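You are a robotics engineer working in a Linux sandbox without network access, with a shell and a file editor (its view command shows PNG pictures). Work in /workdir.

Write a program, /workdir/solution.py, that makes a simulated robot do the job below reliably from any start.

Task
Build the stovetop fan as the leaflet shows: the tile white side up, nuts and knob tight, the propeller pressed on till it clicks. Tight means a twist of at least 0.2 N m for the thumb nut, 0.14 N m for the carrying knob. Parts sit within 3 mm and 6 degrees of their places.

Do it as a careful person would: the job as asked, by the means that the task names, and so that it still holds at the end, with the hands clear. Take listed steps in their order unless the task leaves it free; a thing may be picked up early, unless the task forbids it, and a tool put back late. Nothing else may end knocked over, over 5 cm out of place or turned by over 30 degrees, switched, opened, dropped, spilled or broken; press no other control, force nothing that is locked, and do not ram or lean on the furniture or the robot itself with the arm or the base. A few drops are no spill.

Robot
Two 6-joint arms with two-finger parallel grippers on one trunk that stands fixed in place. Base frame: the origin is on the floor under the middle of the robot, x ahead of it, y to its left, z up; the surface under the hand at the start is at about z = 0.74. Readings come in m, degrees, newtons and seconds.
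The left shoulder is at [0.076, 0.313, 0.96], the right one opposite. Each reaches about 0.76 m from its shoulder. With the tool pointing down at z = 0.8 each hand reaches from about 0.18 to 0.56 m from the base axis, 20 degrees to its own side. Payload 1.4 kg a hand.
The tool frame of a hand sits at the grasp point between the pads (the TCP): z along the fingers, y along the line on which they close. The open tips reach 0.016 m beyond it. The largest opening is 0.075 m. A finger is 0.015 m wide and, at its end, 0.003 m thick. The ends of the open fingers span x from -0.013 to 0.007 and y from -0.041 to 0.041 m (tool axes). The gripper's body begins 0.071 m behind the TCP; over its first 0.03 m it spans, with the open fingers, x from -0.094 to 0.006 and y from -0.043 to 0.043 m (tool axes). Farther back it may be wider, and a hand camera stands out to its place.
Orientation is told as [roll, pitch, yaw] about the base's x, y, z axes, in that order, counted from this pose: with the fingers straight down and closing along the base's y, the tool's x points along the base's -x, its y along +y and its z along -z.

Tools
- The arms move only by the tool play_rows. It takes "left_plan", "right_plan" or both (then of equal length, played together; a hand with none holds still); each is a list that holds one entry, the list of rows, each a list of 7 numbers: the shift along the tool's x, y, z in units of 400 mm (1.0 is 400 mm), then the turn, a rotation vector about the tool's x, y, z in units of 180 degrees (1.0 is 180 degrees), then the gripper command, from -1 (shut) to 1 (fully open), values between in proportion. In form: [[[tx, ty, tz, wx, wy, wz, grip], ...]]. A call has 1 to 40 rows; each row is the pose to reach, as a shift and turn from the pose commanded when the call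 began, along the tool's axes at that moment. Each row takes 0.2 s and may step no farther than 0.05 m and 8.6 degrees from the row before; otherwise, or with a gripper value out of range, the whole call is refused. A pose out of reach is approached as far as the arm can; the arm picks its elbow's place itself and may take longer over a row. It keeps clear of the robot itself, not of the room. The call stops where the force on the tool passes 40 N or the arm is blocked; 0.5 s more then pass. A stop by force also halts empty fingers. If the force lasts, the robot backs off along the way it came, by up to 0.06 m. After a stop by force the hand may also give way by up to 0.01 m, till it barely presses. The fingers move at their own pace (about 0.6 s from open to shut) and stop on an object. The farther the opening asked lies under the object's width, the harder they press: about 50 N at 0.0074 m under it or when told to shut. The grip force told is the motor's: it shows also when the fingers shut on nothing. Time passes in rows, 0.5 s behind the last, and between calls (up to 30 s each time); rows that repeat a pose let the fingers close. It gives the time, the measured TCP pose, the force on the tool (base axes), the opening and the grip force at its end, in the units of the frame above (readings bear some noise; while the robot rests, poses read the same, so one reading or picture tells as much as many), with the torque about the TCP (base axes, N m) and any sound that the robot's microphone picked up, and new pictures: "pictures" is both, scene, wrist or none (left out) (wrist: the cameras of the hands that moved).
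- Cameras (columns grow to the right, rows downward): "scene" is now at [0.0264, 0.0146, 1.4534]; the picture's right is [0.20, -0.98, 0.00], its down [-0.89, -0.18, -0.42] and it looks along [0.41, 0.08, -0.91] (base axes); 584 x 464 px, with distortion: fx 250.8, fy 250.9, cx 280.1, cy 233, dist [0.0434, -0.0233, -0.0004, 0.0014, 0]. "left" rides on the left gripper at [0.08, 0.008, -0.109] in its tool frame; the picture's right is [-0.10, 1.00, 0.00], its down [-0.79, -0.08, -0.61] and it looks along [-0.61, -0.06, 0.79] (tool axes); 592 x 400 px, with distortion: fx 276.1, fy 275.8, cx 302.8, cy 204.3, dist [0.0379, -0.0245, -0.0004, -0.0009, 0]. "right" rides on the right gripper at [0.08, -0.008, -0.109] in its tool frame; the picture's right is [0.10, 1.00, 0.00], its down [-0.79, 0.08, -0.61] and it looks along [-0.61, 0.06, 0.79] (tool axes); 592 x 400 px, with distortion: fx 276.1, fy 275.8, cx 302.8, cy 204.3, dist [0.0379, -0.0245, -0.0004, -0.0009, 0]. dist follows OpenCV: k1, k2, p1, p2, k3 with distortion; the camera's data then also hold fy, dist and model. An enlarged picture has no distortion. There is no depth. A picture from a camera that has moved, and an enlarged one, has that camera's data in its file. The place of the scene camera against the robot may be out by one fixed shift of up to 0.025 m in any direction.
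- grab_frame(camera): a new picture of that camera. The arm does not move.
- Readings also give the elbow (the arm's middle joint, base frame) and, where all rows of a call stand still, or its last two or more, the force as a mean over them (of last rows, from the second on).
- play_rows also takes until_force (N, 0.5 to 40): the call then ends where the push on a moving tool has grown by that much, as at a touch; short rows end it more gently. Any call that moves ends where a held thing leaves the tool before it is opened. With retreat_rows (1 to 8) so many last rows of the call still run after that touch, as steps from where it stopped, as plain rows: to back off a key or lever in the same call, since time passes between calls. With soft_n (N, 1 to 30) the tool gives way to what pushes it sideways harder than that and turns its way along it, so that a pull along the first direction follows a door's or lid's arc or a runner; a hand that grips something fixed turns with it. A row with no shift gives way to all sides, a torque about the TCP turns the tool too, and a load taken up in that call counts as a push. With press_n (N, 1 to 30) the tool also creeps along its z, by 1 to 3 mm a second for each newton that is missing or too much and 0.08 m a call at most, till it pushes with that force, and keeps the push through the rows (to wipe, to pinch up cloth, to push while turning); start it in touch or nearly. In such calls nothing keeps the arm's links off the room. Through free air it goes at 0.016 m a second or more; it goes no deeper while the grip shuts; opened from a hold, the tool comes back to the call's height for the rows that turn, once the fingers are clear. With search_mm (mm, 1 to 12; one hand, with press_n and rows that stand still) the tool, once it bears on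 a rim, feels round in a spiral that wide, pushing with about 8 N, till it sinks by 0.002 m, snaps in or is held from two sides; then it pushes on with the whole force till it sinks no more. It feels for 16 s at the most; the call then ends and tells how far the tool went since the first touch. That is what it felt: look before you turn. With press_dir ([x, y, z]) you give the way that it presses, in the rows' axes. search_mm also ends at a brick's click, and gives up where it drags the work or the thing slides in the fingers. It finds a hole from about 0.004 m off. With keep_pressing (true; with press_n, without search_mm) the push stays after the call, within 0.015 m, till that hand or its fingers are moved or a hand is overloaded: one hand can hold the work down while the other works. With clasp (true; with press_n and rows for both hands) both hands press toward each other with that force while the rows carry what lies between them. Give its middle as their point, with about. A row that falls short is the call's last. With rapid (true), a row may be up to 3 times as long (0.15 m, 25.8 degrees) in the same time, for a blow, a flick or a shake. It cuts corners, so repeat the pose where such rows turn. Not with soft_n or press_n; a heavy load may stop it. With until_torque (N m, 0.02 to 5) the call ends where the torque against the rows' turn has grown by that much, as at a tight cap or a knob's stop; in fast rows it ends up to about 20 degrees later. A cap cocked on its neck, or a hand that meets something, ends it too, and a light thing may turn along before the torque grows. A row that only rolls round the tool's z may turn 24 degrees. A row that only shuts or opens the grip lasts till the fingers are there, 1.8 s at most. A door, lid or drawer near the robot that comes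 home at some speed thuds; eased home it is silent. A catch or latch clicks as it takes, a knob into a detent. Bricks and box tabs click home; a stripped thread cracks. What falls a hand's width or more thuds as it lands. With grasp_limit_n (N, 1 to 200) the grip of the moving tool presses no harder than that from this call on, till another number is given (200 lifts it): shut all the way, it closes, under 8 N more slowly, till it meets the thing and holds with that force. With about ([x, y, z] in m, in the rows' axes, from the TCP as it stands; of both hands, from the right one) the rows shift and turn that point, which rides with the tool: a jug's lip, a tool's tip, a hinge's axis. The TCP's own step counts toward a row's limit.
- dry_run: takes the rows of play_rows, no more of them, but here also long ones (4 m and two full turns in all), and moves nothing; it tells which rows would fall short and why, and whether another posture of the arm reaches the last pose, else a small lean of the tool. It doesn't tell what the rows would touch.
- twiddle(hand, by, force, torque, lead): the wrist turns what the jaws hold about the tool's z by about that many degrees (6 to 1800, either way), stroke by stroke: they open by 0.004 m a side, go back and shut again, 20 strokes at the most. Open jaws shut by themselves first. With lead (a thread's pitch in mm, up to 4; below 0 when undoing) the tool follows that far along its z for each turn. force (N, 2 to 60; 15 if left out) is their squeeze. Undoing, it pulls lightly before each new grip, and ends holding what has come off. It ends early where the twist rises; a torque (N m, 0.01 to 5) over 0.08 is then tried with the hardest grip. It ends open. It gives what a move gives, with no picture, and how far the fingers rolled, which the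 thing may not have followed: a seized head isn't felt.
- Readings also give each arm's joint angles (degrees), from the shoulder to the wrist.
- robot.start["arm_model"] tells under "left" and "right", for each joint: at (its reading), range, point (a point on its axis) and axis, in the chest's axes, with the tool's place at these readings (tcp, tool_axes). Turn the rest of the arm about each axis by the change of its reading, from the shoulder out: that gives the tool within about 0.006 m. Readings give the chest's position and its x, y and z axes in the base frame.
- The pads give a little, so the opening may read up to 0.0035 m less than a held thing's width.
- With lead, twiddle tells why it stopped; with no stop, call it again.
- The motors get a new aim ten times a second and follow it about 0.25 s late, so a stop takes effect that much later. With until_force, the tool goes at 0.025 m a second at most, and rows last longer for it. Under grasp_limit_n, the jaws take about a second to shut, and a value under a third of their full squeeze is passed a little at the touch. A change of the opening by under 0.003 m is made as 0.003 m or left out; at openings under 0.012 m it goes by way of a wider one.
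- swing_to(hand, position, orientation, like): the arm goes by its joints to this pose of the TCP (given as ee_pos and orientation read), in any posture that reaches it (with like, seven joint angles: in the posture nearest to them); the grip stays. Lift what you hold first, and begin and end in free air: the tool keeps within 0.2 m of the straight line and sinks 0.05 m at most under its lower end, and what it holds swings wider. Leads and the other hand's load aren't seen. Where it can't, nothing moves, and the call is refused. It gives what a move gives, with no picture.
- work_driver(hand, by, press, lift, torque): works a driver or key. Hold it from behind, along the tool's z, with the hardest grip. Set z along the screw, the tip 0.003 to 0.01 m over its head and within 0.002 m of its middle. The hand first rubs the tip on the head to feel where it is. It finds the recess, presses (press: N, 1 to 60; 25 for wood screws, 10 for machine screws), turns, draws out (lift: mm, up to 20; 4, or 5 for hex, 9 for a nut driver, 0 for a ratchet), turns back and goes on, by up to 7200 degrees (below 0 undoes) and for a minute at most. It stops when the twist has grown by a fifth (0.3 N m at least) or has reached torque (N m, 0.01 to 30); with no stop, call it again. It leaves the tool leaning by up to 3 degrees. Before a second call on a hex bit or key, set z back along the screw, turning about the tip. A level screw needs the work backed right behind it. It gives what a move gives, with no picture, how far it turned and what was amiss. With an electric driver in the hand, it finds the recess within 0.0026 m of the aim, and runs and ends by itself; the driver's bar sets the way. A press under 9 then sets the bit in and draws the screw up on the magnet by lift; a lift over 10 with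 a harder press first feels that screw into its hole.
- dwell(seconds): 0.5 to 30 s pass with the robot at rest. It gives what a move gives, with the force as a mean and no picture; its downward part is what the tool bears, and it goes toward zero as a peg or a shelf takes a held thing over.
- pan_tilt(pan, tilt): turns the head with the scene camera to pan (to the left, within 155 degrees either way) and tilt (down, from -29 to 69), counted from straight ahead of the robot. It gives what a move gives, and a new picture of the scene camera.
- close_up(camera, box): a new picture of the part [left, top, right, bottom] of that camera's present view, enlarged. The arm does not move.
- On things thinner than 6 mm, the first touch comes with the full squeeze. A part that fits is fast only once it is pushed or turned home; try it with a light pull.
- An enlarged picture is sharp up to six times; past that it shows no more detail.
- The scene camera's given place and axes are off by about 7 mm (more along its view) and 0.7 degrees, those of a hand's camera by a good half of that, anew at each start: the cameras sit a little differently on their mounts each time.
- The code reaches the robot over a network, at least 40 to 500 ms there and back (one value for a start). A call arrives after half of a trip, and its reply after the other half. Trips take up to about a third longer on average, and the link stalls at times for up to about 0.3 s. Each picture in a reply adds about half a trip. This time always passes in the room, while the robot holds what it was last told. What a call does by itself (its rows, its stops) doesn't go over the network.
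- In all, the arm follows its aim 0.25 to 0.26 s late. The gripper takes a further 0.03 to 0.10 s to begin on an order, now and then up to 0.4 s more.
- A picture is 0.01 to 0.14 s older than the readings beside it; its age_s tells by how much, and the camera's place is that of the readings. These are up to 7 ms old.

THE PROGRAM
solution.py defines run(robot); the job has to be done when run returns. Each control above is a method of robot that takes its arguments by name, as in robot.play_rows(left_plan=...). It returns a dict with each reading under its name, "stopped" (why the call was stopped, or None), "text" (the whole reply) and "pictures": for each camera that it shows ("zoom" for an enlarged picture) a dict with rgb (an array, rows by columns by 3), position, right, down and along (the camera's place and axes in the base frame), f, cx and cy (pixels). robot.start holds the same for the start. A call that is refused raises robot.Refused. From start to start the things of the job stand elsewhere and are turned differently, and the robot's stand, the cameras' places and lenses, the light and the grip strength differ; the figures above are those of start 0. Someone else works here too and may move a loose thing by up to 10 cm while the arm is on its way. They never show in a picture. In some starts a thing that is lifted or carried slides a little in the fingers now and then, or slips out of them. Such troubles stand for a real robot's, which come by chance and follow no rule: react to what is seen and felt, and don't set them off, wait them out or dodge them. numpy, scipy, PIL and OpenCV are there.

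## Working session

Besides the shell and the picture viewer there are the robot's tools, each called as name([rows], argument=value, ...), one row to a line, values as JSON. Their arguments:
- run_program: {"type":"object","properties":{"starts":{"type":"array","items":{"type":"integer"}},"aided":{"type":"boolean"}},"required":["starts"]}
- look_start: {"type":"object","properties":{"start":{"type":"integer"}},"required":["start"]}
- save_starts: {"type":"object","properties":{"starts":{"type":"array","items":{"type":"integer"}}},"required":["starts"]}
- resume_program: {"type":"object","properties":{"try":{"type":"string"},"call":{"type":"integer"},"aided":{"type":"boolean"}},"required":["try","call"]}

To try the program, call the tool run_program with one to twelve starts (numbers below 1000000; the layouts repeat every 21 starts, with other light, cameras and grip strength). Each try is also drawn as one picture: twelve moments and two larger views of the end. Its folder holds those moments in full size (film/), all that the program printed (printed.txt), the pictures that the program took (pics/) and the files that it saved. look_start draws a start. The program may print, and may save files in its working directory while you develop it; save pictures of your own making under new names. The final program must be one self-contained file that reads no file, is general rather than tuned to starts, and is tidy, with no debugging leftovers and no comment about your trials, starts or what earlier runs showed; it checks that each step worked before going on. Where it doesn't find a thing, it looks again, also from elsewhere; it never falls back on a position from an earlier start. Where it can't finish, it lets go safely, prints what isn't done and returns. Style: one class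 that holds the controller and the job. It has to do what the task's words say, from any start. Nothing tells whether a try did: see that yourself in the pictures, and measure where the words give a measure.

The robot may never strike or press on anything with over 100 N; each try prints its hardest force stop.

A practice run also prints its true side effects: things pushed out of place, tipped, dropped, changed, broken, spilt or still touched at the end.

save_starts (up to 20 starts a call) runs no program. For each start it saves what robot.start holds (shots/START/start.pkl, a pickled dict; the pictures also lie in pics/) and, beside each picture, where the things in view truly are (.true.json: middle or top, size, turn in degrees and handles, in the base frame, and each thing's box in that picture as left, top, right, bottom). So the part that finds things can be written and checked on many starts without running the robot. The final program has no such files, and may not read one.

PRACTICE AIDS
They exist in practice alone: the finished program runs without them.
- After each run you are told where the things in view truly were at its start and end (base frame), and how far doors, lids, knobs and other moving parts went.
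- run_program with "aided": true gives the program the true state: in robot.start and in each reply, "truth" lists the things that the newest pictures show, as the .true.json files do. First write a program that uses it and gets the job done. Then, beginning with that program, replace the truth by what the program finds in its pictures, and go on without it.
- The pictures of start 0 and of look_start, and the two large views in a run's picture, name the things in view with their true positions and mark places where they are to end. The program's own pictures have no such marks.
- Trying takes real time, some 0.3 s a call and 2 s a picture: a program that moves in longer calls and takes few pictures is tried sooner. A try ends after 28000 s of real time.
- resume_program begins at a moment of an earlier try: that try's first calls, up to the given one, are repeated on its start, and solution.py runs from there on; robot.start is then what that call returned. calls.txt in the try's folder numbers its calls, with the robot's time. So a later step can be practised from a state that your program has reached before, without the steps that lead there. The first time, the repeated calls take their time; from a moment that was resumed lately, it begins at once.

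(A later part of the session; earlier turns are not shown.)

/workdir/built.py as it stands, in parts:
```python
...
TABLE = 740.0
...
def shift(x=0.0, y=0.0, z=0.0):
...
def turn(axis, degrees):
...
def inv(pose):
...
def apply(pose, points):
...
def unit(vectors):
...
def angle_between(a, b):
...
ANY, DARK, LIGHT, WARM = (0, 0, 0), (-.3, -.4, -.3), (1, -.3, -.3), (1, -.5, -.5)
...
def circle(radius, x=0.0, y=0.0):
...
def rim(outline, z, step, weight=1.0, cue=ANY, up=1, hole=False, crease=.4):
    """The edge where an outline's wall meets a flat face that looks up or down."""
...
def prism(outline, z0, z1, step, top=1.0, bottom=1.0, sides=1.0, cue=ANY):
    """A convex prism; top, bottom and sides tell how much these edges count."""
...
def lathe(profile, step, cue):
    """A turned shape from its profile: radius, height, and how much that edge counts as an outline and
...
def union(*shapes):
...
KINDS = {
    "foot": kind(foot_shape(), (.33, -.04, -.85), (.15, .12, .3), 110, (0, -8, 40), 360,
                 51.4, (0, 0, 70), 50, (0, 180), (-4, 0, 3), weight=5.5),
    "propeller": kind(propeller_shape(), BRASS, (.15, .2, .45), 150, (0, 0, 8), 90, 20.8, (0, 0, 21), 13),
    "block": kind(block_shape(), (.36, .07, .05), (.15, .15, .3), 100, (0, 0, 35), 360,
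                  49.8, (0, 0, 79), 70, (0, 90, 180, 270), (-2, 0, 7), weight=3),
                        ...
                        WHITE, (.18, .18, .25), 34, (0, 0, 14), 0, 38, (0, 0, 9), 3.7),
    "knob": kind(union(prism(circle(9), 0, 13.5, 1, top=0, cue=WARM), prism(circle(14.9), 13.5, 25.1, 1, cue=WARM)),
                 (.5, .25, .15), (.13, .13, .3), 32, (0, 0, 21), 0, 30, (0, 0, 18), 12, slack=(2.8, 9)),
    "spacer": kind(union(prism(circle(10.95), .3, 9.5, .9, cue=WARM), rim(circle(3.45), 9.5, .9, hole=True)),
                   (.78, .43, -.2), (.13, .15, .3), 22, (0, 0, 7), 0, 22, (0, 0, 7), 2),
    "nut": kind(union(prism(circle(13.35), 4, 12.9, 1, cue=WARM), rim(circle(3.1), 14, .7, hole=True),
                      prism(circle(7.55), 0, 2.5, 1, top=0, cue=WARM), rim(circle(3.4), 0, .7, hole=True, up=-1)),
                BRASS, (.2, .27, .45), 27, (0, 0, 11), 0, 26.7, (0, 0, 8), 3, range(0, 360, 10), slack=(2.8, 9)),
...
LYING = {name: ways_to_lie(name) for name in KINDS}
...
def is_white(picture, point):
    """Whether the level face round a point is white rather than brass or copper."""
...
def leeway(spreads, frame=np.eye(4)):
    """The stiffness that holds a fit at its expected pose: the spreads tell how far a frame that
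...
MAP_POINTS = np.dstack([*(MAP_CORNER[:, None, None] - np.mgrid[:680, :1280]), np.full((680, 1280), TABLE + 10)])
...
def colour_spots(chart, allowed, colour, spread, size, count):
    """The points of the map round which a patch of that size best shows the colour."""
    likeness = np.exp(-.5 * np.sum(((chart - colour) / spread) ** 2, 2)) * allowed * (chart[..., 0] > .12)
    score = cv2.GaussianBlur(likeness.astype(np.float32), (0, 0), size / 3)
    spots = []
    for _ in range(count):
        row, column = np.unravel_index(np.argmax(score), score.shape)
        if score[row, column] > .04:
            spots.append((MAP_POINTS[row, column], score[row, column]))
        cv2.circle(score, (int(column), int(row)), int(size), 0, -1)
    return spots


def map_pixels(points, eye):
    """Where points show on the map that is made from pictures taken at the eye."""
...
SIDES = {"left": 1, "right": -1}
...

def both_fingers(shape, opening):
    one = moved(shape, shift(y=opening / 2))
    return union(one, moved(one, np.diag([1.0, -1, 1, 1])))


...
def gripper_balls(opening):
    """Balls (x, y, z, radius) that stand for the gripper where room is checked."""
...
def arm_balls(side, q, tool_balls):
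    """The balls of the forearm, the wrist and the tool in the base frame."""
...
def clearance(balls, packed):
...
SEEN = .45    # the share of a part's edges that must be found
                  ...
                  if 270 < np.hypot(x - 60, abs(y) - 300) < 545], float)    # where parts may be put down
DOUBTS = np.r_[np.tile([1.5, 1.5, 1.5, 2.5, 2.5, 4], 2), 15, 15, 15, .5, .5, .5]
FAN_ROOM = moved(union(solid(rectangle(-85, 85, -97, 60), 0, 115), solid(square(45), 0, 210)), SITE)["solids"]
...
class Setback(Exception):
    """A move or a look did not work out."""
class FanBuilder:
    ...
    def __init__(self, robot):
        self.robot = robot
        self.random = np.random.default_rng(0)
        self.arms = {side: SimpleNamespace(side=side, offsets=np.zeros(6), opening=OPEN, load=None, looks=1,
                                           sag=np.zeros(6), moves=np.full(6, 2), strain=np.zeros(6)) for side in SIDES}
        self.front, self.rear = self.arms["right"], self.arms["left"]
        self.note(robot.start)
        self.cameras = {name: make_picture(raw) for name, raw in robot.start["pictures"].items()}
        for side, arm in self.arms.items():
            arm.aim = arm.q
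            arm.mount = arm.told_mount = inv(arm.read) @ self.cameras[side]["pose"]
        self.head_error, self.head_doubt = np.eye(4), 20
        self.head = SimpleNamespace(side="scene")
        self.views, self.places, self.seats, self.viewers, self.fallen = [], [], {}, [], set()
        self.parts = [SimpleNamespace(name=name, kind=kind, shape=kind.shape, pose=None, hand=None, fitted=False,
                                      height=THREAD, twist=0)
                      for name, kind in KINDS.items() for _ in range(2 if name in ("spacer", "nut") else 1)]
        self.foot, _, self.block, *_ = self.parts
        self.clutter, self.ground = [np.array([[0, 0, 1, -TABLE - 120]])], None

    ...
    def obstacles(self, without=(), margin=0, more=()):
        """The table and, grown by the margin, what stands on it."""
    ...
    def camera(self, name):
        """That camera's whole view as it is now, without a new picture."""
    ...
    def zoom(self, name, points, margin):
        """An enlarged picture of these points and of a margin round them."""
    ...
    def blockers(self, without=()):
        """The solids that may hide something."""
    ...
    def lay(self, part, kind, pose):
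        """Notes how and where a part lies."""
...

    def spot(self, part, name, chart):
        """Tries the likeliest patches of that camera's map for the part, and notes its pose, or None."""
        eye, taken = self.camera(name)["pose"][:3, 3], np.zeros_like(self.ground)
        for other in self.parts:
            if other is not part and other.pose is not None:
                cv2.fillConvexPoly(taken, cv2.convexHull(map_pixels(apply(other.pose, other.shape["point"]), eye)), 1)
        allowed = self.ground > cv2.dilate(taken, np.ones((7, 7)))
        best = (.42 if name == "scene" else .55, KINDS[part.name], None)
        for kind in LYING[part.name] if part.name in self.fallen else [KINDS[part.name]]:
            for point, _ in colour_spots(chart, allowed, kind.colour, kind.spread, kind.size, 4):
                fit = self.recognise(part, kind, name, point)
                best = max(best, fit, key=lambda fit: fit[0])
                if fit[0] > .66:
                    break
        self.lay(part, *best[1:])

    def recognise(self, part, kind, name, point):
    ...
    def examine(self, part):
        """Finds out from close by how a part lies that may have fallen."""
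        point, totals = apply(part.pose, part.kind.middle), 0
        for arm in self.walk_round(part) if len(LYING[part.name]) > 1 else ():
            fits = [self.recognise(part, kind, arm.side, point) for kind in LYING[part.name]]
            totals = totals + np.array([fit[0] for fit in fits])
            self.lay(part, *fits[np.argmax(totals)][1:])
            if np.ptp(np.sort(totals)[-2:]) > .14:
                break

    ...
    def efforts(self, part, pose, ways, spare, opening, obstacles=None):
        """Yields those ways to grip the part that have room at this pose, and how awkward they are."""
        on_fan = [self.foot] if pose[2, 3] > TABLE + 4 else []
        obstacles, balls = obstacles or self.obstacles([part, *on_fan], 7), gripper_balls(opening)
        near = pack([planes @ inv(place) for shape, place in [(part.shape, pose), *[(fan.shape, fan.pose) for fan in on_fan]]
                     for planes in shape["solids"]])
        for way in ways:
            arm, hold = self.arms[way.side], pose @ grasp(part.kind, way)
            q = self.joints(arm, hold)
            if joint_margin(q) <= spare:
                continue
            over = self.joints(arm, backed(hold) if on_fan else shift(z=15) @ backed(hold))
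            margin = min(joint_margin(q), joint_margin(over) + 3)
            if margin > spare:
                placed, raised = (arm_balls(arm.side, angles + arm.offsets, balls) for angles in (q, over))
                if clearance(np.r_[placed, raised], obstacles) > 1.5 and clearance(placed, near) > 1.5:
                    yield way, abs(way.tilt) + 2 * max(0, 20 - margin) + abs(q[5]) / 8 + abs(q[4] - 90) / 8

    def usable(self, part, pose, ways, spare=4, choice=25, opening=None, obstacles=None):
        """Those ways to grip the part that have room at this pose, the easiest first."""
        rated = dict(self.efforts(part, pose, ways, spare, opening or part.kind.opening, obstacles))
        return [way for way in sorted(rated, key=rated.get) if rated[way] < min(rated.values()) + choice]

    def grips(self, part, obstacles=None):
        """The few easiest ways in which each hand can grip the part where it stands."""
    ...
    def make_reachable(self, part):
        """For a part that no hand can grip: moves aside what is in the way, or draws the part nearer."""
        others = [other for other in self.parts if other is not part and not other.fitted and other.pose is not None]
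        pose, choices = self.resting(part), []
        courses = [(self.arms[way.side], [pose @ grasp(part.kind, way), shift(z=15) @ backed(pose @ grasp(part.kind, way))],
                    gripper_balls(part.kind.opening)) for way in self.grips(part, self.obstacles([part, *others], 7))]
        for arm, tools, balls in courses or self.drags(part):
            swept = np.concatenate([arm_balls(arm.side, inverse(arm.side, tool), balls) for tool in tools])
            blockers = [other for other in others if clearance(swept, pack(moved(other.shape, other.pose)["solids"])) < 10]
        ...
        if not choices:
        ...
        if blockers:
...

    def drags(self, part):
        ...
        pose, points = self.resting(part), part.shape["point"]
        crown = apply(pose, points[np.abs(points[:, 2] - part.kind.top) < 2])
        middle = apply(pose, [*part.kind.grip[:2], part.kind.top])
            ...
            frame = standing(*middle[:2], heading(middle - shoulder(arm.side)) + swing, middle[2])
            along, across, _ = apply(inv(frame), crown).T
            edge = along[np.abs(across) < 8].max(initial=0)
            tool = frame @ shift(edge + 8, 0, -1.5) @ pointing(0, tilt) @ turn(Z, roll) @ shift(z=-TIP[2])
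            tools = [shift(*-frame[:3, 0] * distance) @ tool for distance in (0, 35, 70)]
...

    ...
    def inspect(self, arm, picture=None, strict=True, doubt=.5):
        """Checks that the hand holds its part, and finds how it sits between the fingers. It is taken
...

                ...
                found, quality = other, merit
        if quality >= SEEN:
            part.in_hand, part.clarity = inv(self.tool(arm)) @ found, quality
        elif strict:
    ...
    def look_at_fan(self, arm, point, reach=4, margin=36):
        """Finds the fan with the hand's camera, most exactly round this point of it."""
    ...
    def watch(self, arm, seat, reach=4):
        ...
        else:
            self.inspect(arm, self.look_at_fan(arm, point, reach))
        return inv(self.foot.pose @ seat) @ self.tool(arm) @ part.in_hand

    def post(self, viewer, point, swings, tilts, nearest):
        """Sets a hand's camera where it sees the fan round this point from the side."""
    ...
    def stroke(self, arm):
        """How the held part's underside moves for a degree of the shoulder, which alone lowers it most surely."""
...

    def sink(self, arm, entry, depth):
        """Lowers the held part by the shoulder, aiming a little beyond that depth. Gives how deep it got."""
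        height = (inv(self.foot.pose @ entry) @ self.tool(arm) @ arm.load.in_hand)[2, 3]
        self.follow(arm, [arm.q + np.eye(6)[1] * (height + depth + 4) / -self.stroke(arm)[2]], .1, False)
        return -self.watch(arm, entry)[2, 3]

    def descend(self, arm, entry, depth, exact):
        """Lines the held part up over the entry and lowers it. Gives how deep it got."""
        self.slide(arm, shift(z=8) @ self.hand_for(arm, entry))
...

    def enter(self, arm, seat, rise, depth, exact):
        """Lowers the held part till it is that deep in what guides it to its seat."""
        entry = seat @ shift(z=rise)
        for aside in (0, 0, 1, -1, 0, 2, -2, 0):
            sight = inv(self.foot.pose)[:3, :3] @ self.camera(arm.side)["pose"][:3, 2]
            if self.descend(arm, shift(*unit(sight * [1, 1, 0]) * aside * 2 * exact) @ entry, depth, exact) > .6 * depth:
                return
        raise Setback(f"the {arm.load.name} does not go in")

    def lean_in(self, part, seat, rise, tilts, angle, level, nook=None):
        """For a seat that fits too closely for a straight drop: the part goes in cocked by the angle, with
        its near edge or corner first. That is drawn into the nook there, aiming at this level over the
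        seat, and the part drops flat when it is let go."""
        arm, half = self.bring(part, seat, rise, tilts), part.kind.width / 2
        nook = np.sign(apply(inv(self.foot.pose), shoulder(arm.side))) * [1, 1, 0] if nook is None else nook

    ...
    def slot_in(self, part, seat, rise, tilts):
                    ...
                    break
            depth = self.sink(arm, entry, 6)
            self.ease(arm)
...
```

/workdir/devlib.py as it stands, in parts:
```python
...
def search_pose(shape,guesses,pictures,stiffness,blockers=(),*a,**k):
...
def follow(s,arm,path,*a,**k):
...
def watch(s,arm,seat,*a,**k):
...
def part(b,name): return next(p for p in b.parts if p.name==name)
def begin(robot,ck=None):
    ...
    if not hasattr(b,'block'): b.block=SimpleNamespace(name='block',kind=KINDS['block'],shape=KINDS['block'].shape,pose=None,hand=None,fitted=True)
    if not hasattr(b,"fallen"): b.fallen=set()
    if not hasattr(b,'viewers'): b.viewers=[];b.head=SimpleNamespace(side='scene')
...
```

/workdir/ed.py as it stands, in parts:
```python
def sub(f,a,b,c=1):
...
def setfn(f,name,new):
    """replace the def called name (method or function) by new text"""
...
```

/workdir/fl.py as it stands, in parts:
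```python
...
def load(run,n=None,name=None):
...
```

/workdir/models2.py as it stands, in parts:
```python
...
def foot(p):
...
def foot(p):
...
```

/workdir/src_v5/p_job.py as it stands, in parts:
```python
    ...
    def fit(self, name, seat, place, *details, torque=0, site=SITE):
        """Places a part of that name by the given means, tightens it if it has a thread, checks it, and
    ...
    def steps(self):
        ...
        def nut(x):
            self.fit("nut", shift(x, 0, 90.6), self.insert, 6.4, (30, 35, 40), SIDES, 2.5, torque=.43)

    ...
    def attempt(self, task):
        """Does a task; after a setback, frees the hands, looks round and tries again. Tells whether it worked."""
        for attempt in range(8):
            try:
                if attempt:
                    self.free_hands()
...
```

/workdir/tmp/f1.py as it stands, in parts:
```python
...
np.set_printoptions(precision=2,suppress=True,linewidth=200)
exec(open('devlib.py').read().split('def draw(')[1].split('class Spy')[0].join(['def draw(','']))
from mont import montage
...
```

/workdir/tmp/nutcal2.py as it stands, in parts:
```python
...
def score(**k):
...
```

View /workdir/tmp/m.png

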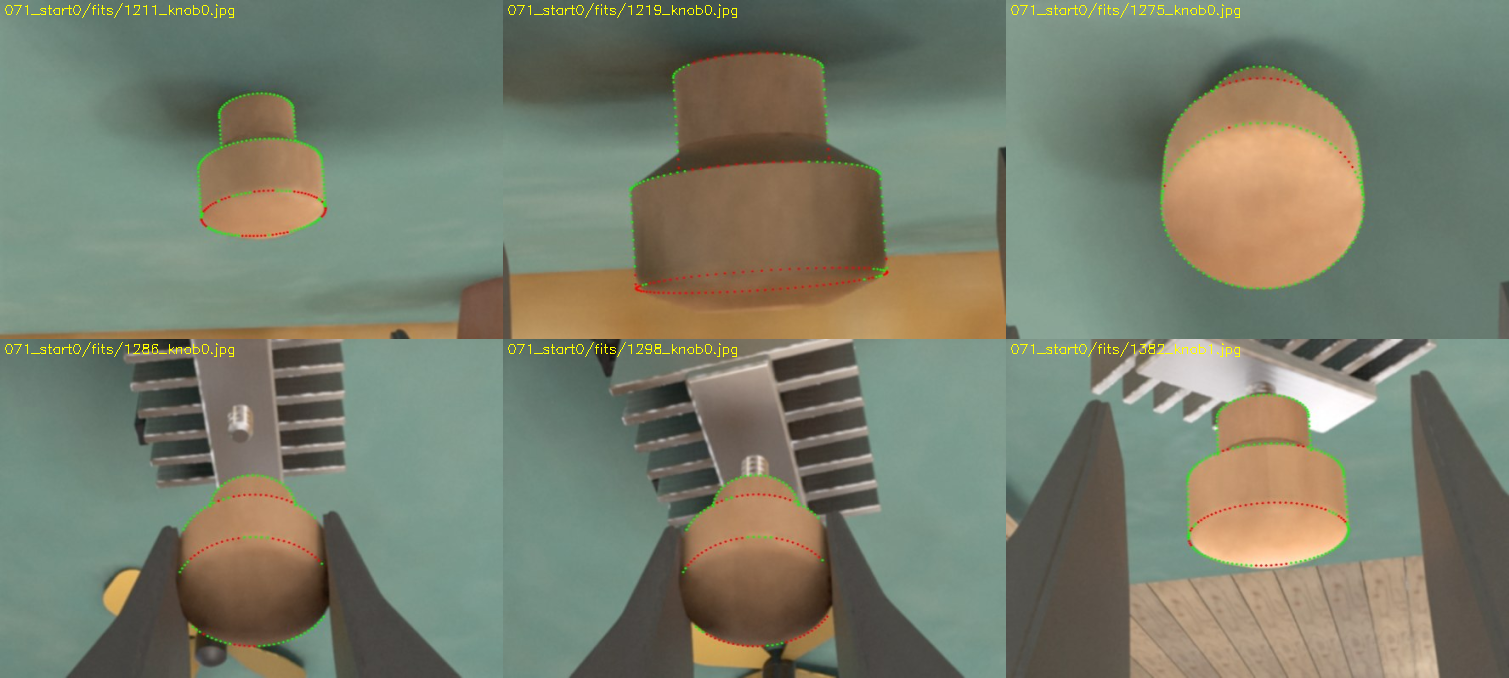

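```bash
cd /workdir && python3 - <<'E'
from ed import *
# knob and nut models
sub('c','''kind(union(prism(circle(9), 0, 13.5, 1, top=0, cue=WARM), prism(circle(14.9), 13.5, 25.1, 1, cue=WARM)),
                 (.5''','''kind(lathe([(9, 0, 1, .4), (9, 9.6, 1, .1), (14.9, 13.5, 1, .3), (14.9, 25.1, 1, .15), (8, 28.9, .6, 0)], 1, WARM),
                 (.5''')
sub('c','''union(prism(circle(13.35), 4, 12.9, 1, cue=WARM), rim(circle(3.1), 14, .7, hole=True),
                      prism(circle(7.55), 0, 2.5, 1, top=0, cue=WARM), rim(circle(3.4), 0, .7, hole=True, up=-1)),''','''union(prism(circle(13.5), 4.05, 13.05, 1, cue=WARM), rim(circle(3.15), 14.15, .7, hole=True),
                      prism(circle(7.65), 0, 2.5, 1, top=0, cue=WARM), rim(circle(3.4), 0, .7, hole=True, up=-1)),''')
sub('src/p_job.py','self.insert, 6.4, (30, 35, 40), SIDES, 2.5','self.insert, 7, (30, 35, 40), [self.front.side], 2.5')
# drag: the edge that a sloping finger meets
sub('m','''part.kind.top) < 2])''','''part.kind.top) < 5])''')
sub('m','''            along, across, _ = apply(inv(frame), crown).T
            edge = along[np.abs(across) < 8].max(initial=0)
            tool = frame @ shift(edge + 8, 0, -1.5)''','''            edge = max(apply(inv(frame), crown), key=lambda point: (abs(point[1]) < 8, point @ [1, 0, 1.4]))
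            tool = frame @ shift(edge[0] + 8, 0, edge[2] - 1.5)''')
# entering
setfn('n','sink','''
    def sink(self, arm, entry, depth):
        """Lowers the held part by the shoulder, aiming a little beyond that depth. Gives where it got to."""
        height = (inv(self.foot.pose @ entry) @ self.tool(arm) @ arm.load.in_hand)[2, 3]
        self.follow(arm, [arm.q + np.eye(6)[1] * (height + depth + 4) / -self.stroke(arm)[2]], .1, False)
        return self.watch(arm, entry)[:3, 3]
''')
sub('n','and lowers it. Gives how deep it got.','and lowers it. Gives where it got to.')
setfn('n','enter','''
    def enter(self, arm, seat, rise, depth, exact):
        """Lowers the held part till it is that deep in what guides it to its seat. Each try goes to the
        likeliest spot that has not been touched yet; the camera is least sure along its view."""
        along = unit((inv(self.foot.pose @ seat) @ self.camera(arm.side)["pose"])[:3, 2] * [1, 1, 0])
        spots = np.array([(x, y, 0) for x, y in itertools.product(np.arange(-15, 16) / 5, repeat=2)])
        odds = np.exp(-.5 * ((spots @ along / .9) ** 2 + (spots @ np.cross(Z, along) / .35) ** 2))
        for _ in range(12):
            aim = spots[np.argmax(odds)]
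            reached = aim + self.descend(arm, seat @ shift(*aim + rise * Z), depth, exact)
            if reached[2] < -.6 * depth:
                return
            odds *= 1 - .9 * np.exp(-.5 * np.sum((spots - reached)[:, :2] ** 2, 1) / .45 ** 2)
        raise Setback(f"the {arm.load.name} does not go in")
''')
sub('n','depth = self.sink(arm, entry, 6)','depth = -self.sink(arm, entry, 6)[2]')
sub('n','''            self.inspect(arm, self.look_at_fan(arm, point, reach))
''','''            self.inspect(arm, self.look_at_fan(arm, point, reach))
        if angle_between((part.hold @ part.in_hand)[:3, 2], Z) > 14:
            raise Setback(f"the {part.name} has turned between the fingers")
''')
sub('m','if quality >= SEEN:\n            part.in_hand','if quality >= SEEN - .07:\n            part.in_hand')
# finding fallen parts
setfn('l','spot','''
    def spot(self, part, name, chart):
        """Tries the likeliest patches of that camera's map for the part, and notes its pose, or None."""
        eye, taken = self.camera(name)["pose"][:3, 3], np.zeros_like(self.ground)
        for other in self.parts:
            if other is not part and other.pose is not None:
                cv2.fillConvexPoly(taken, cv2.convexHull(map_pixels(apply(other.pose, other.shape["point"]), eye)), 1)
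        allowed = (self.ground > cv2.dilate(taken, np.ones((7, 7)))) & IN_REACH
        kinds = LYING[part.name] if part.name in self.fallen else [KINDS[part.name]]
        best = (.42 if name == "scene" else .55, kinds[0], None)
        for kind in kinds[:2]:
            for point in colour_spots(chart, allowed, kind.colour, kind.spread, kind.size, 4):
                if best[0] < .66:
                    best = max(best, *self.recognise(part, kinds, name, point), key=lambda fit: fit[0])
        self.lay(part, *best[1:])
''')
setfn('l','recognise','''
    def recognise(self, part, kinds, name, toward):
        """Looks toward a point for the part. For each kind that it may lie as, gives the share of edges
        found, that kind and the pose."""
        picture, fits = self.zoom(name, toward[None], part.kind.size + 20), []
        eye = picture["pose"][:3, 3]
        for kind in kinds:
            point = eye + (toward - eye) * (TABLE + kind.middle[2] - eye[2]) / (toward[2] - eye[2])
            guesses = [shift(*point) @ turn(Z, yaw) @ shift(*-kind.middle)
                       for yaw in np.arange(0, max(kind.period, 1), 8 if kind.size > 50 else 12)]
            pose, quality = search_pose(part.shape if part is self.foot else kind.shape, guesses, [picture],
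                                        leeway([50, 50, self.head_doubt, .5, .5, 10]), self.blockers([part]),
                                        reach=8 + kind.size / 4, tries=8, level=TABLE)
            if kind.white is not None and kind.white != is_white(picture, apply(pose, Z * kind.top)):
                quality -= .15
            fits.append((quality, kind, pose))
        return fits
''')
sub('l','fits = [self.recognise(part, kind, arm.side, point) for kind in LYING[part.name]]','fits = self.recognise(part, LYING[part.name], arm.side, point)')
sub('d','spots.append((MAP_POINTS[row, column], score[row, column]))','spots.append(MAP_POINTS[row, column])')
sub('k','DOUBTS =','IN_REACH = np.hypot(MAP_POINTS[..., 0] - 60, np.abs(MAP_POINTS[..., 1]) - 300) < 800\nDOUBTS =')
# sight line and varied retries
sub('f','''

def both_fingers''','''
SIGHT = np.linspace([0, 0, 5, 0], [80, 0, -109, 0], 12)    # the camera's line of sight to what the fingers take


def both_fingers''')
sub('m','''placed, raised = (arm_balls(arm.side, angles + arm.offsets, balls) for angles in (q, over))
                if clearance(np.r_[placed, raised], obstacles) > 1.5 and clearance(placed, near) > 1.5:''','''placed, raised = (arm_balls(arm.side, angles + arm.offsets, np.r_[balls, SIGHT]) for angles in (q, over))
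                if clearance(np.r_[placed, raised], obstacles) > 1.5 and clearance(placed[:-len(SIGHT)], near) > 1.5:''')
sub('m','''                    gripper_balls(part.kind.opening)) for way in self.grips(part, self.obstacles([part, *others], 7))]''','''                    np.r_[gripper_balls(part.kind.opening), SIGHT])
                   for way in self.grips(part, self.obstacles([part, *others], 7))]''')
sub('m','''the easiest first."""
        rated = dict(self.efforts(part, pose, ways, spare, opening or part.kind.opening, obstacles))''','''the easiest first. The more
        setbacks a step has had, the more the order is left to chance."""
        rated = {way: effort + self.random.uniform(0, 5 * self.setbacks)
                 for way, effort in self.efforts(part, pose, ways, spare, opening or part.kind.opening, obstacles)}''')
sub('k','self.random = np.random.default_rng(0)','self.random, self.setbacks = np.random.default_rng(0), 0')
sub('src/p_job.py','''        for attempt in range(8):
            try:
                if attempt:''','''        for self.setbacks in range(8):
            try:
                if self.setbacks:''')
sub('devlib.py','''    if not hasattr(b,"fallen")''','''    b.setbacks=0
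    if not hasattr(b,"fallen")''')
E
./mk.sh; awk '/STEP 6/,/STEP 7/' runs/071_start0/log.txt | grep -E "fit block|WATCH|setback" | cut -c1-170 | head -70
```

```text
[436 694s]   fit block q=0.75 at [563.93 411.54 738.44] yaw 46.0 tilt 0.5 d [-1.15  4.7  -0.71  0.57 -0.06  0.25]
[436 694s]   fit block q=0.75 at [563.88 411.58 738.47] yaw 46.1 tilt 0.5 d [-0.    0.07  0.03  0.03 -0.02  0.06]
[436 694s]   fit block q=0.55 at [563.86 411.56 738.48] yaw -133.9 tilt 0.5 d [ 0.04 -0.06  0.04 -0.05  0.02  0.06]
[439 700s]   fit block q=0.86 at [565.54 410.03 738.8 ] yaw 46.0 tilt 0.6 d [ 0.03 -2.2   0.38  0.05 -0.12 -0.09]
[441 702s]   fit block q=0.86 at [565.27 410.76 738.5 ] yaw 45.9 tilt 0.6 d [ 0.34  0.7  -0.31 -0.05 -0.01 -0.01]
[443 705s]   fit block q=0.86 at [564.63 412.58 738.5 ] yaw 46.0 tilt 0.6 d [ 0.86  1.72 -0.02 -0.03 -0.07  0.05]
[445 707s]   fit block q=0.86 at [564.61 412.33 738.5 ] yaw 45.9 tilt 0.5 d [-0.19 -0.17  0.   -0.02  0.01 -0.04]
[447 710s]   fit block q=0.85 at [564.72 412.42 738.68] yaw 46.0 tilt 0.5 d [ 0.41  0.59  0.2   0.39 -0.52  0.07]
[449 712s]   fit block q=0.84 at [560.11 409.56 778.56] yaw 46.0 tilt 0.5 d [ 0.1  -0.02 -0.   -0.01 -0.06 -0.05]
[454 726s]   fit block q=0.80 at [357.08  25.2  877.17] yaw -44.0 tilt 1.1 d [ 0.14 -0.16 -0.   -0.06 -0.13  0.19]
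[456 726s]   fit block q=0.74 at [356.34  26.98 876.5 ] yaw -42.7 tilt 0.9 d [-1.78  0.77 -0.63  0.65  0.62  1.27]
[456 726s]   fit block q=0.73 at [356.33  26.98 876.5 ] yaw -42.7 tilt 0.9 d [-1.78  0.76 -0.63  0.65  0.62  1.28]
[456 726s] WATCH block [ 0.88  3.04 52.08] tilt [-0.5 -0.8] yaw 2.2 q 0.80 fan [354.2  21.5 741.1] [ 0.6 -0.7]
[458 732s]   fit block q=0.81 at [356.24  23.46 856.52] yaw -46.2 tilt 1.3 d [-0.09 -0.    0.06 -0.01  0.01  0.02]
[460 732s]   fit block q=0.73 at [354.5   23.12 856.42] yaw -44.5 tilt 0.9 d [-0.96 -1.49 -0.08  0.05  0.4   1.64]
[460 732s] WATCH block [ 0.37 -0.02 12.3 ] tilt [-0.2 -0.4] yaw 1.7 q 0.81 fan [356.4  21.3 741.2] [ 1.1 -0.7]
[462 736s]   fit block q=0.79 at [356.45  22.95 849.01] yaw -47.6 tilt 0.5 d [ 0.06 -0.06 -0.03 -0.02 -0.02 -0.06]
[464 736s]   fit block q=0.68 at [356.74  23.33 848.93] yaw -47.2 tilt 0.3 d [-0.08  0.47 -0.08  0.09  0.12  0.39]
[464 736s] WATCH block [0.67 0.34 4.72] tilt [ 0.8 -0.4] yaw 0.7 q 0.79 fan [356.2  20.6 741.3] [ 1.2 -0.8]
[466 739s]   fit block q=0.77 at [355.85  21.66 849.61] yaw -48.6 tilt 0.6 d [ 0.03  0.03 -0.02  0.03  0.01  0.03]
[468 739s]   fit block q=0.66 at [356.12  20.87 849.32] yaw -49.9 tilt 0.9 d [ 0.77 -0.31 -0.29 -0.11 -0.25 -1.36]
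[468 739s] WATCH block [ 2.   -1.29  4.98] tilt [ 0.5 -0.2] yaw -1.7 q 0.77 fan [355.7  21.9 741.6] [ 0.9 -0.7]
[470 742s]   fit block q=0.78 at [355.29  21.23 849.68] yaw -47.3 tilt 0.8 d [ 0.06 -0.08  0.01 -0.09 -0.04 -0.09]
[472 742s]   fit block q=0.74 at [354.89  22.58 849.67] yaw -45.4 tilt 0.7 d [-1.27  0.62  0.01 -0.02  0.34  1.9 ]
[472 742s] WATCH block [ 0.67 -1.36  5.07] tilt [0.8 0. ] yaw 1.5 q 0.78 fan [356.6  20.  741.6] [ 1.3 -0.6]
[474 745s]   fit block q=0.78 at [356.76  21.8  849.98] yaw -48.7 tilt 0.5 d [-0.02  0.02 -0.03  0.05  0.04 -0.  ]
[476 745s]   fit block q=0.68 at [355.85  21.42 850.14] yaw -47.9 tilt 0.7 d [-0.32 -0.93  0.17 -0.15 -0.15  0.73]
[476 745s] WATCH block [ 0.9  -0.81  5.53] tilt [ 0.6 -0.3] yaw 0.9 q 0.78 fan [357.5  20.8 741.4] [ 1.1 -0.5]
[478 748s]   fit block q=0.77 at [357.91  22.48 850.33] yaw -49.5 tilt 0.6 d [ 0.04  0.02 -0.03  0.    0.   -0.01]
[480 748s]   fit block q=0.66 at [357.12  23.16 850.18] yaw -47.7 tilt 0.4 d [-1.04 -0.16 -0.15 -0.08  0.24  1.75]
[480 748s] WATCH block [0.1  0.34 5.76] tilt [ 0.8 -0.5] yaw 1.8 q 0.77 fan [358.7  19.9 741.6] [ 1.4 -0.4]
[482 751s]   fit block q=0.79 at [358.94  22.3  850.53] yaw -51.1 tilt 0.8 d [-0.13  0.03  0.04  0.01  0.03  0.09]
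[484 751s]   fit block q=0.55 at [356.86  21.64 850.8 ] yaw -49.9 tilt 0.8 d [-0.79 -2.03  0.29  0.14  0.15  1.18]
[484 751s] WATCH block [ 0.11 -1.02  6.21] tilt [ 0.8 -0.8] yaw 1.4 q 0.79 fan [360.7  20.2 741.3] [ 1.5 -0.5]
[486 755s]   fit block q=0.80 at [360.19  23.08 850.22] yaw -52.4 tilt 1.1 d [ 0.1  -0.02 -0.03  0.   -0.06 -0.06]
[488 755s]   fit block q=0.50 at [358.95  22.99 851.  ] yaw -50.8 tilt 1.0 d [-0.67 -1.03  0.8   0.13  0.34  1.59]
[488 755s]   fit block q=0.51 at [359.57  22.79 850.91] yaw -51.4 tilt 1.1 d [-0.14 -0.67  0.7   0.09  0.14  0.93]
[488 755s] WATCH block [ 0.11 -0.22  6.59] tilt [ 0.9 -1.4] yaw 1.0 q 0.80 fan [361.3  20.2 740.7] [ 1.6 -0.6]
[490 758s]   fit block q=0.80 at [361.77  23.17 848.12] yaw -53.2 tilt 1.0 d [-0.01 -0.   -0.02 -0.    0.03 -0.03]
[492 758s]   fit block q=0.48 at [361.11  23.82 848.56] yaw -53.3 tilt 0.2 d [-0.91 -0.14  0.45  0.42  1.09 -0.04]
[492 758s]   fit block q=0.48 at [361.11  23.82 848.56] yaw -53.3 tilt 0.2 d [-0.91 -0.14  0.45  0.42  1.09 -0.04]
[492 758s] WATCH block [0.01 0.97 4.95] tilt [ 1.9 -0.5] yaw 0.1 q 0.80 fan [362.6  17.4 740.3] [ 2.7 -1. ]
[494 761s]   fit block q=0.81 at [362.22  22.64 848.46] yaw -53.2 tilt 1.1 d [-0.03  0.02  0.01  0.01  0.02  0.04]
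[496 761s]   fit block q=0.47 at [362.26  23.02 848.37] yaw -52.7 tilt 1.0 d [-0.29  0.27 -0.08 -0.06  0.05  0.45]
[496 761s]   fit block q=0.47 at [362.26  23.02 848.37] yaw -52.7 tilt 1.0 d [-0.29  0.27 -0.08 -0.06  0.05  0.45]
[496 761s] WATCH block [0.44 1.27 5.19] tilt [ 1.8 -0.5] yaw 0.6 q 0.81 fan [362.7  17.  740.4] [ 2.8 -0.9]
[498 765s]   fit block q=0.80 at [363.77  19.21 848.01] yaw -53.6 tilt 2.9 d [-0.02  0.05  0.02  0.04 -0.01  0.08]
[500 765s]   fit block q=0.45 at [362.94  18.59 847.58] yaw -54.0 tilt 2.9 d [-0.02 -1.03 -0.44 -0.35 -0.01 -0.42]
[500 765s]   fit block q=0.46 at [362.95  18.59 847.57] yaw -54.0 tilt 2.9 d [-0.01 -1.03 -0.45 -0.36 -0.02 -0.42]
[500 765s] WATCH block [ 4.08 -0.51  4.09] tilt [-0.1 -0.2] yaw -0.2 q 0.80 fan [364.   18.  740.8] [ 2.8 -0.6]
[502 768s]   fit block q=0.80 at [363.42  19.06 847.91] yaw -53.7 tilt 2.8 d [ 0.    0.01  0.01  0.   -0.01 -0.  ]
[504 768s]   fit block q=0.47 at [363.89  19.14 848.01] yaw -53.6 tilt 2.9 d [ 0.22  0.42  0.09 -0.05 -0.13  0.11]
[504 768s]   fit block q=0.47 at [363.89  19.14 848.01] yaw -53.6 tilt 2.9 d [ 0.22  0.42  0.09 -0.05 -0.13  0.11]
[504 768s] WATCH block [ 4.21 -0.46  4.08] tilt [-0.2 -0.2] yaw -0.2 q 0.80 fan [363.4  18.2 740.8] [ 2.6 -0.5]
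[506 772s]   fit block q=0.79 at [360.44  22.47 847.23] yaw -53.6 tilt 2.1 d [ 0.02  0.03 -0.03  0.02  0.01  0.  ]
[508 772s]   fit block q=0.49 at [360.57  23.24 847.26] yaw -52.9 tilt 1.8 d [-0.53  0.57  0.05  0.03  0.3   0.66]
[508 772s]   fit block q=0.49 at [360.57  23.24 847.26] yaw -52.9 tilt 1.8 d [-0.53  0.57  0.05  0.03  0.3   0.66]
[508 772s] WATCH block [-0.87 -0.26  3.66] tilt [ 0.9 -0.1] yaw 0.6 q 0.79 fan [363.6  16.9 740.8] [ 2.9 -0.5]
[510 776s]   fit block q=0.80 at [361.19  22.04 847.43] yaw -54.2 tilt 2.2 d [ 0.04 -0.04 -0.   -0.03 -0.03 -0.04]
[512 776s]   fit block q=0.45 at [360.38  22.04 847.66] yaw -53.5 tilt 2.0 d [-0.47 -0.66  0.24  0.08  0.22  0.7 ]
[512 776s]   fit block q=0.45 at [360.38  22.04 847.66] yaw -53.5 tilt 2.0 d [-0.47 -0.66  0.24  0.08  0.22  0.7 ]
[512 776s] setback: the block does not show at the fan
[518 794s]   fit block q=0.82 at [540.5  401.41 771.9 ] yaw 11.8 tilt 0.3 d [-0.11  0.14  0.02  0.06  0.15 -0.09]
[524 803s]   fit block q=0.85 at [541.62 400.85 738.82] yaw 11.9 tilt 0.6 d [-0.06 -0.06 -1.18  0.59 -0.18  0.04]
[540 808s]   fit block q=0.61 at [548.16 402.03 733.5 ] yaw 11.4 tilt 1.1 d [ -48.83  -24.93   -6.5    -1.57    0.01 -164.57]
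[541 808s]   fit block q=0.73 at [543.36 398.4  740.18] yaw -168.1 tilt 0.1 d [37.27 31.21  0.18  0.01  0.09 15.91]
[542 808s]   fit block- q=0.24 at [525.49 384.74 737.43] yaw 12.4 tilt 0.4 d [  -4.05   -5.44   -2.57   -0.24   -0.52 -163.63]
[543 808s]   fit block- q=0.24 at [ 818.61 -448.89  735.68] yaw 64.8 tilt 0.8 d [  41.56   35.38   -4.32    0.76   -0.53 -111.18]
[544 808s]   fit block- q=0.28 at [556.32 427.11 738.65] yaw -78.9 tilt 0.8 d [ 49.14   1.97  -1.35   0.85   0.35 105.14]
[545 808s]   fit block- q=0.18 at [873.05 605.68 737.37] yaw 0.4 tilt 0.2 d [ -10.98    6.25   -2.63   -0.29   -0.18 -175.57]
```

```bash
cd /workdir && awk '/STEP 6/,/STEP 7/' runs/071_start0/log.txt | grep -E "fit fan" | cut -c1-170 | head -20; F=runs/071_start0/fits; ls $F | grep -E "^04(5|6|8|9)"| tr '\n' ' '; python3 mont.py tmp/m.png 3 .9 $F/0460_fan0.jpg $F/0460_fan1.jpg $F/0460_block0.jpg $F/0496_fan0.jpg $F/0496_fan1.jpg $F/0496_block0.jpg
```

```text
[453 726s]   fit fan q=0.65 at [353.61  25.32 740.93] yaw -44.9 tilt 0.6 d [ 0.11  0.07  0.5  -0.06  0.55  0.05]
[453 726s]   fit fan q=0.65 at [353.62  25.32 740.93] yaw -44.9 tilt 0.5 d [ 0.11  0.07  0.5  -0.11  0.54  0.04]
[456 726s]   fit fan q=0.64 at [353.93  25.56 740.76] yaw -45.0 tilt 0.5 d [ 0.05  0.39 -0.17  0.02 -0.04 -0.13]
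[460 732s]   fit fan q=0.66 at [353.88  25.29 740.9 ] yaw -45.1 tilt 0.5 d [ 0.15 -0.23  0.15 -0.07 -0.01 -0.02]
[464 736s]   fit fan q=0.66 at [353.91  25.28 740.94] yaw -45.0 tilt 0.5 d [ 0.03  0.01  0.04  0.   -0.    0.02]
[468 739s]   fit fan q=0.66 at [353.88  25.26 740.89] yaw -45.0 tilt 0.5 d [-0.01 -0.03 -0.05 -0.01  0.01  0.01]
[472 742s]   fit fan q=0.67 at [353.92  25.27 740.95] yaw -45.0 tilt 0.5 d [ 0.03  0.04  0.06  0.01 -0.    0.02]
[476 745s]   fit fan q=0.66 at [354.    25.32 740.92] yaw -45.0 tilt 0.5 d [ 0.02  0.1  -0.04 -0.03  0.01 -0.05]
[480 748s]   fit fan q=0.67 at [353.98  25.25 740.93] yaw -45.0 tilt 0.5 d [ 0.04 -0.07  0.01  0.01 -0.    0.02]
[484 751s]   fit fan q=0.67 at [353.95  25.29 740.79] yaw -45.0 tilt 0.5 d [-0.05  0.01 -0.13 -0.01  0.02  0.03]
[488 755s]   fit fan q=0.66 at [353.99  25.4  740.78] yaw -45.0 tilt 0.5 d [-0.05  0.1  -0.01 -0.01 -0.01 -0.04]
[492 758s]   fit fan q=0.65 at [354.    25.48 740.78] yaw -45.0 tilt 0.5 d [-0.05  0.07  0.    0.01 -0.01  0.03]
[496 761s]   fit fan q=0.64 at [354.03  25.49 740.82] yaw -45.0 tilt 0.5 d [ 0.01  0.02  0.04  0.   -0.01 -0.02]
[500 765s]   fit fan q=0.65 at [354.02  25.49 740.78] yaw -45.0 tilt 0.5 d [-0.   -0.   -0.04 -0.    0.02  0.02]
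[504 768s]   fit fan q=0.65 at [353.96  25.48 740.81] yaw -45.0 tilt 0.5 d [-0.04 -0.05  0.02  0.   -0.02 -0.01]
[508 772s]   fit fan q=0.65 at [353.97  25.46 740.88] yaw -45.1 tilt 0.5 d [ 0.02 -0.01  0.08  0.02  0.01 -0.03]
[512 776s]   fit fan q=0.65 at [354.    25.46 740.93] yaw -45.0 tilt 0.5 d [0.03 0.02 0.04 0.   0.01 0.01]
[534 808s]   fit fan q=0.65 at [353.4   26.4  738.81] yaw -45.1 tilt 0.3 d [-13.73  -2.69  -1.27   0.48   2.8    9.02]
[575 896s]   fit fan q=0.66 at [353.7   25.06 741.12] yaw -45.0 tilt 0.6 d [ 1.17 -0.74  2.3   0.17  0.64  0.14]
[575 896s]   fit fan q=0.66 at [353.7   25.06 741.12] yaw -45.0 tilt 0.6 d [ 1.16 -0.74  2.31 -0.11  0.57  0.14]
0453_fan0.jpg 0453_fan1.jpg 0454_block0.jpg 0456_block0.jpg 0456_fan0.jpg 0456_fan1.jpg 0458_block0.jpg 0460_block0.jpg 0460_fan0.jpg 0460_fan1.jpg 0462_block0.jpg 0464_block0.jpg 0464_fan0.jpg 0464_fan1.jpg 0466_block0.jpg 0468_block0.jpg 0468_fan0.jpg 0468_fan1.jpg 0480_block0.jpg 0480_fan0.jpg 0480_fan1.jpg 0482_block0.jpg 0484_block0.jpg 0484_fan0.jpg 0484_fan1.jpg 0486_block0.jpg 0488_block0.jpg 0488_fan0.jpg 0488_fan1.jpg 0490_block0.jpg 0492_block0.jpg 0492_fan0.jpg 0492_fan1.jpg 0494_block0.jpg 0496_block0.jpg 0496_fan0.jpg 0496_fan1.jpg 0498_block0.jpg 
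```

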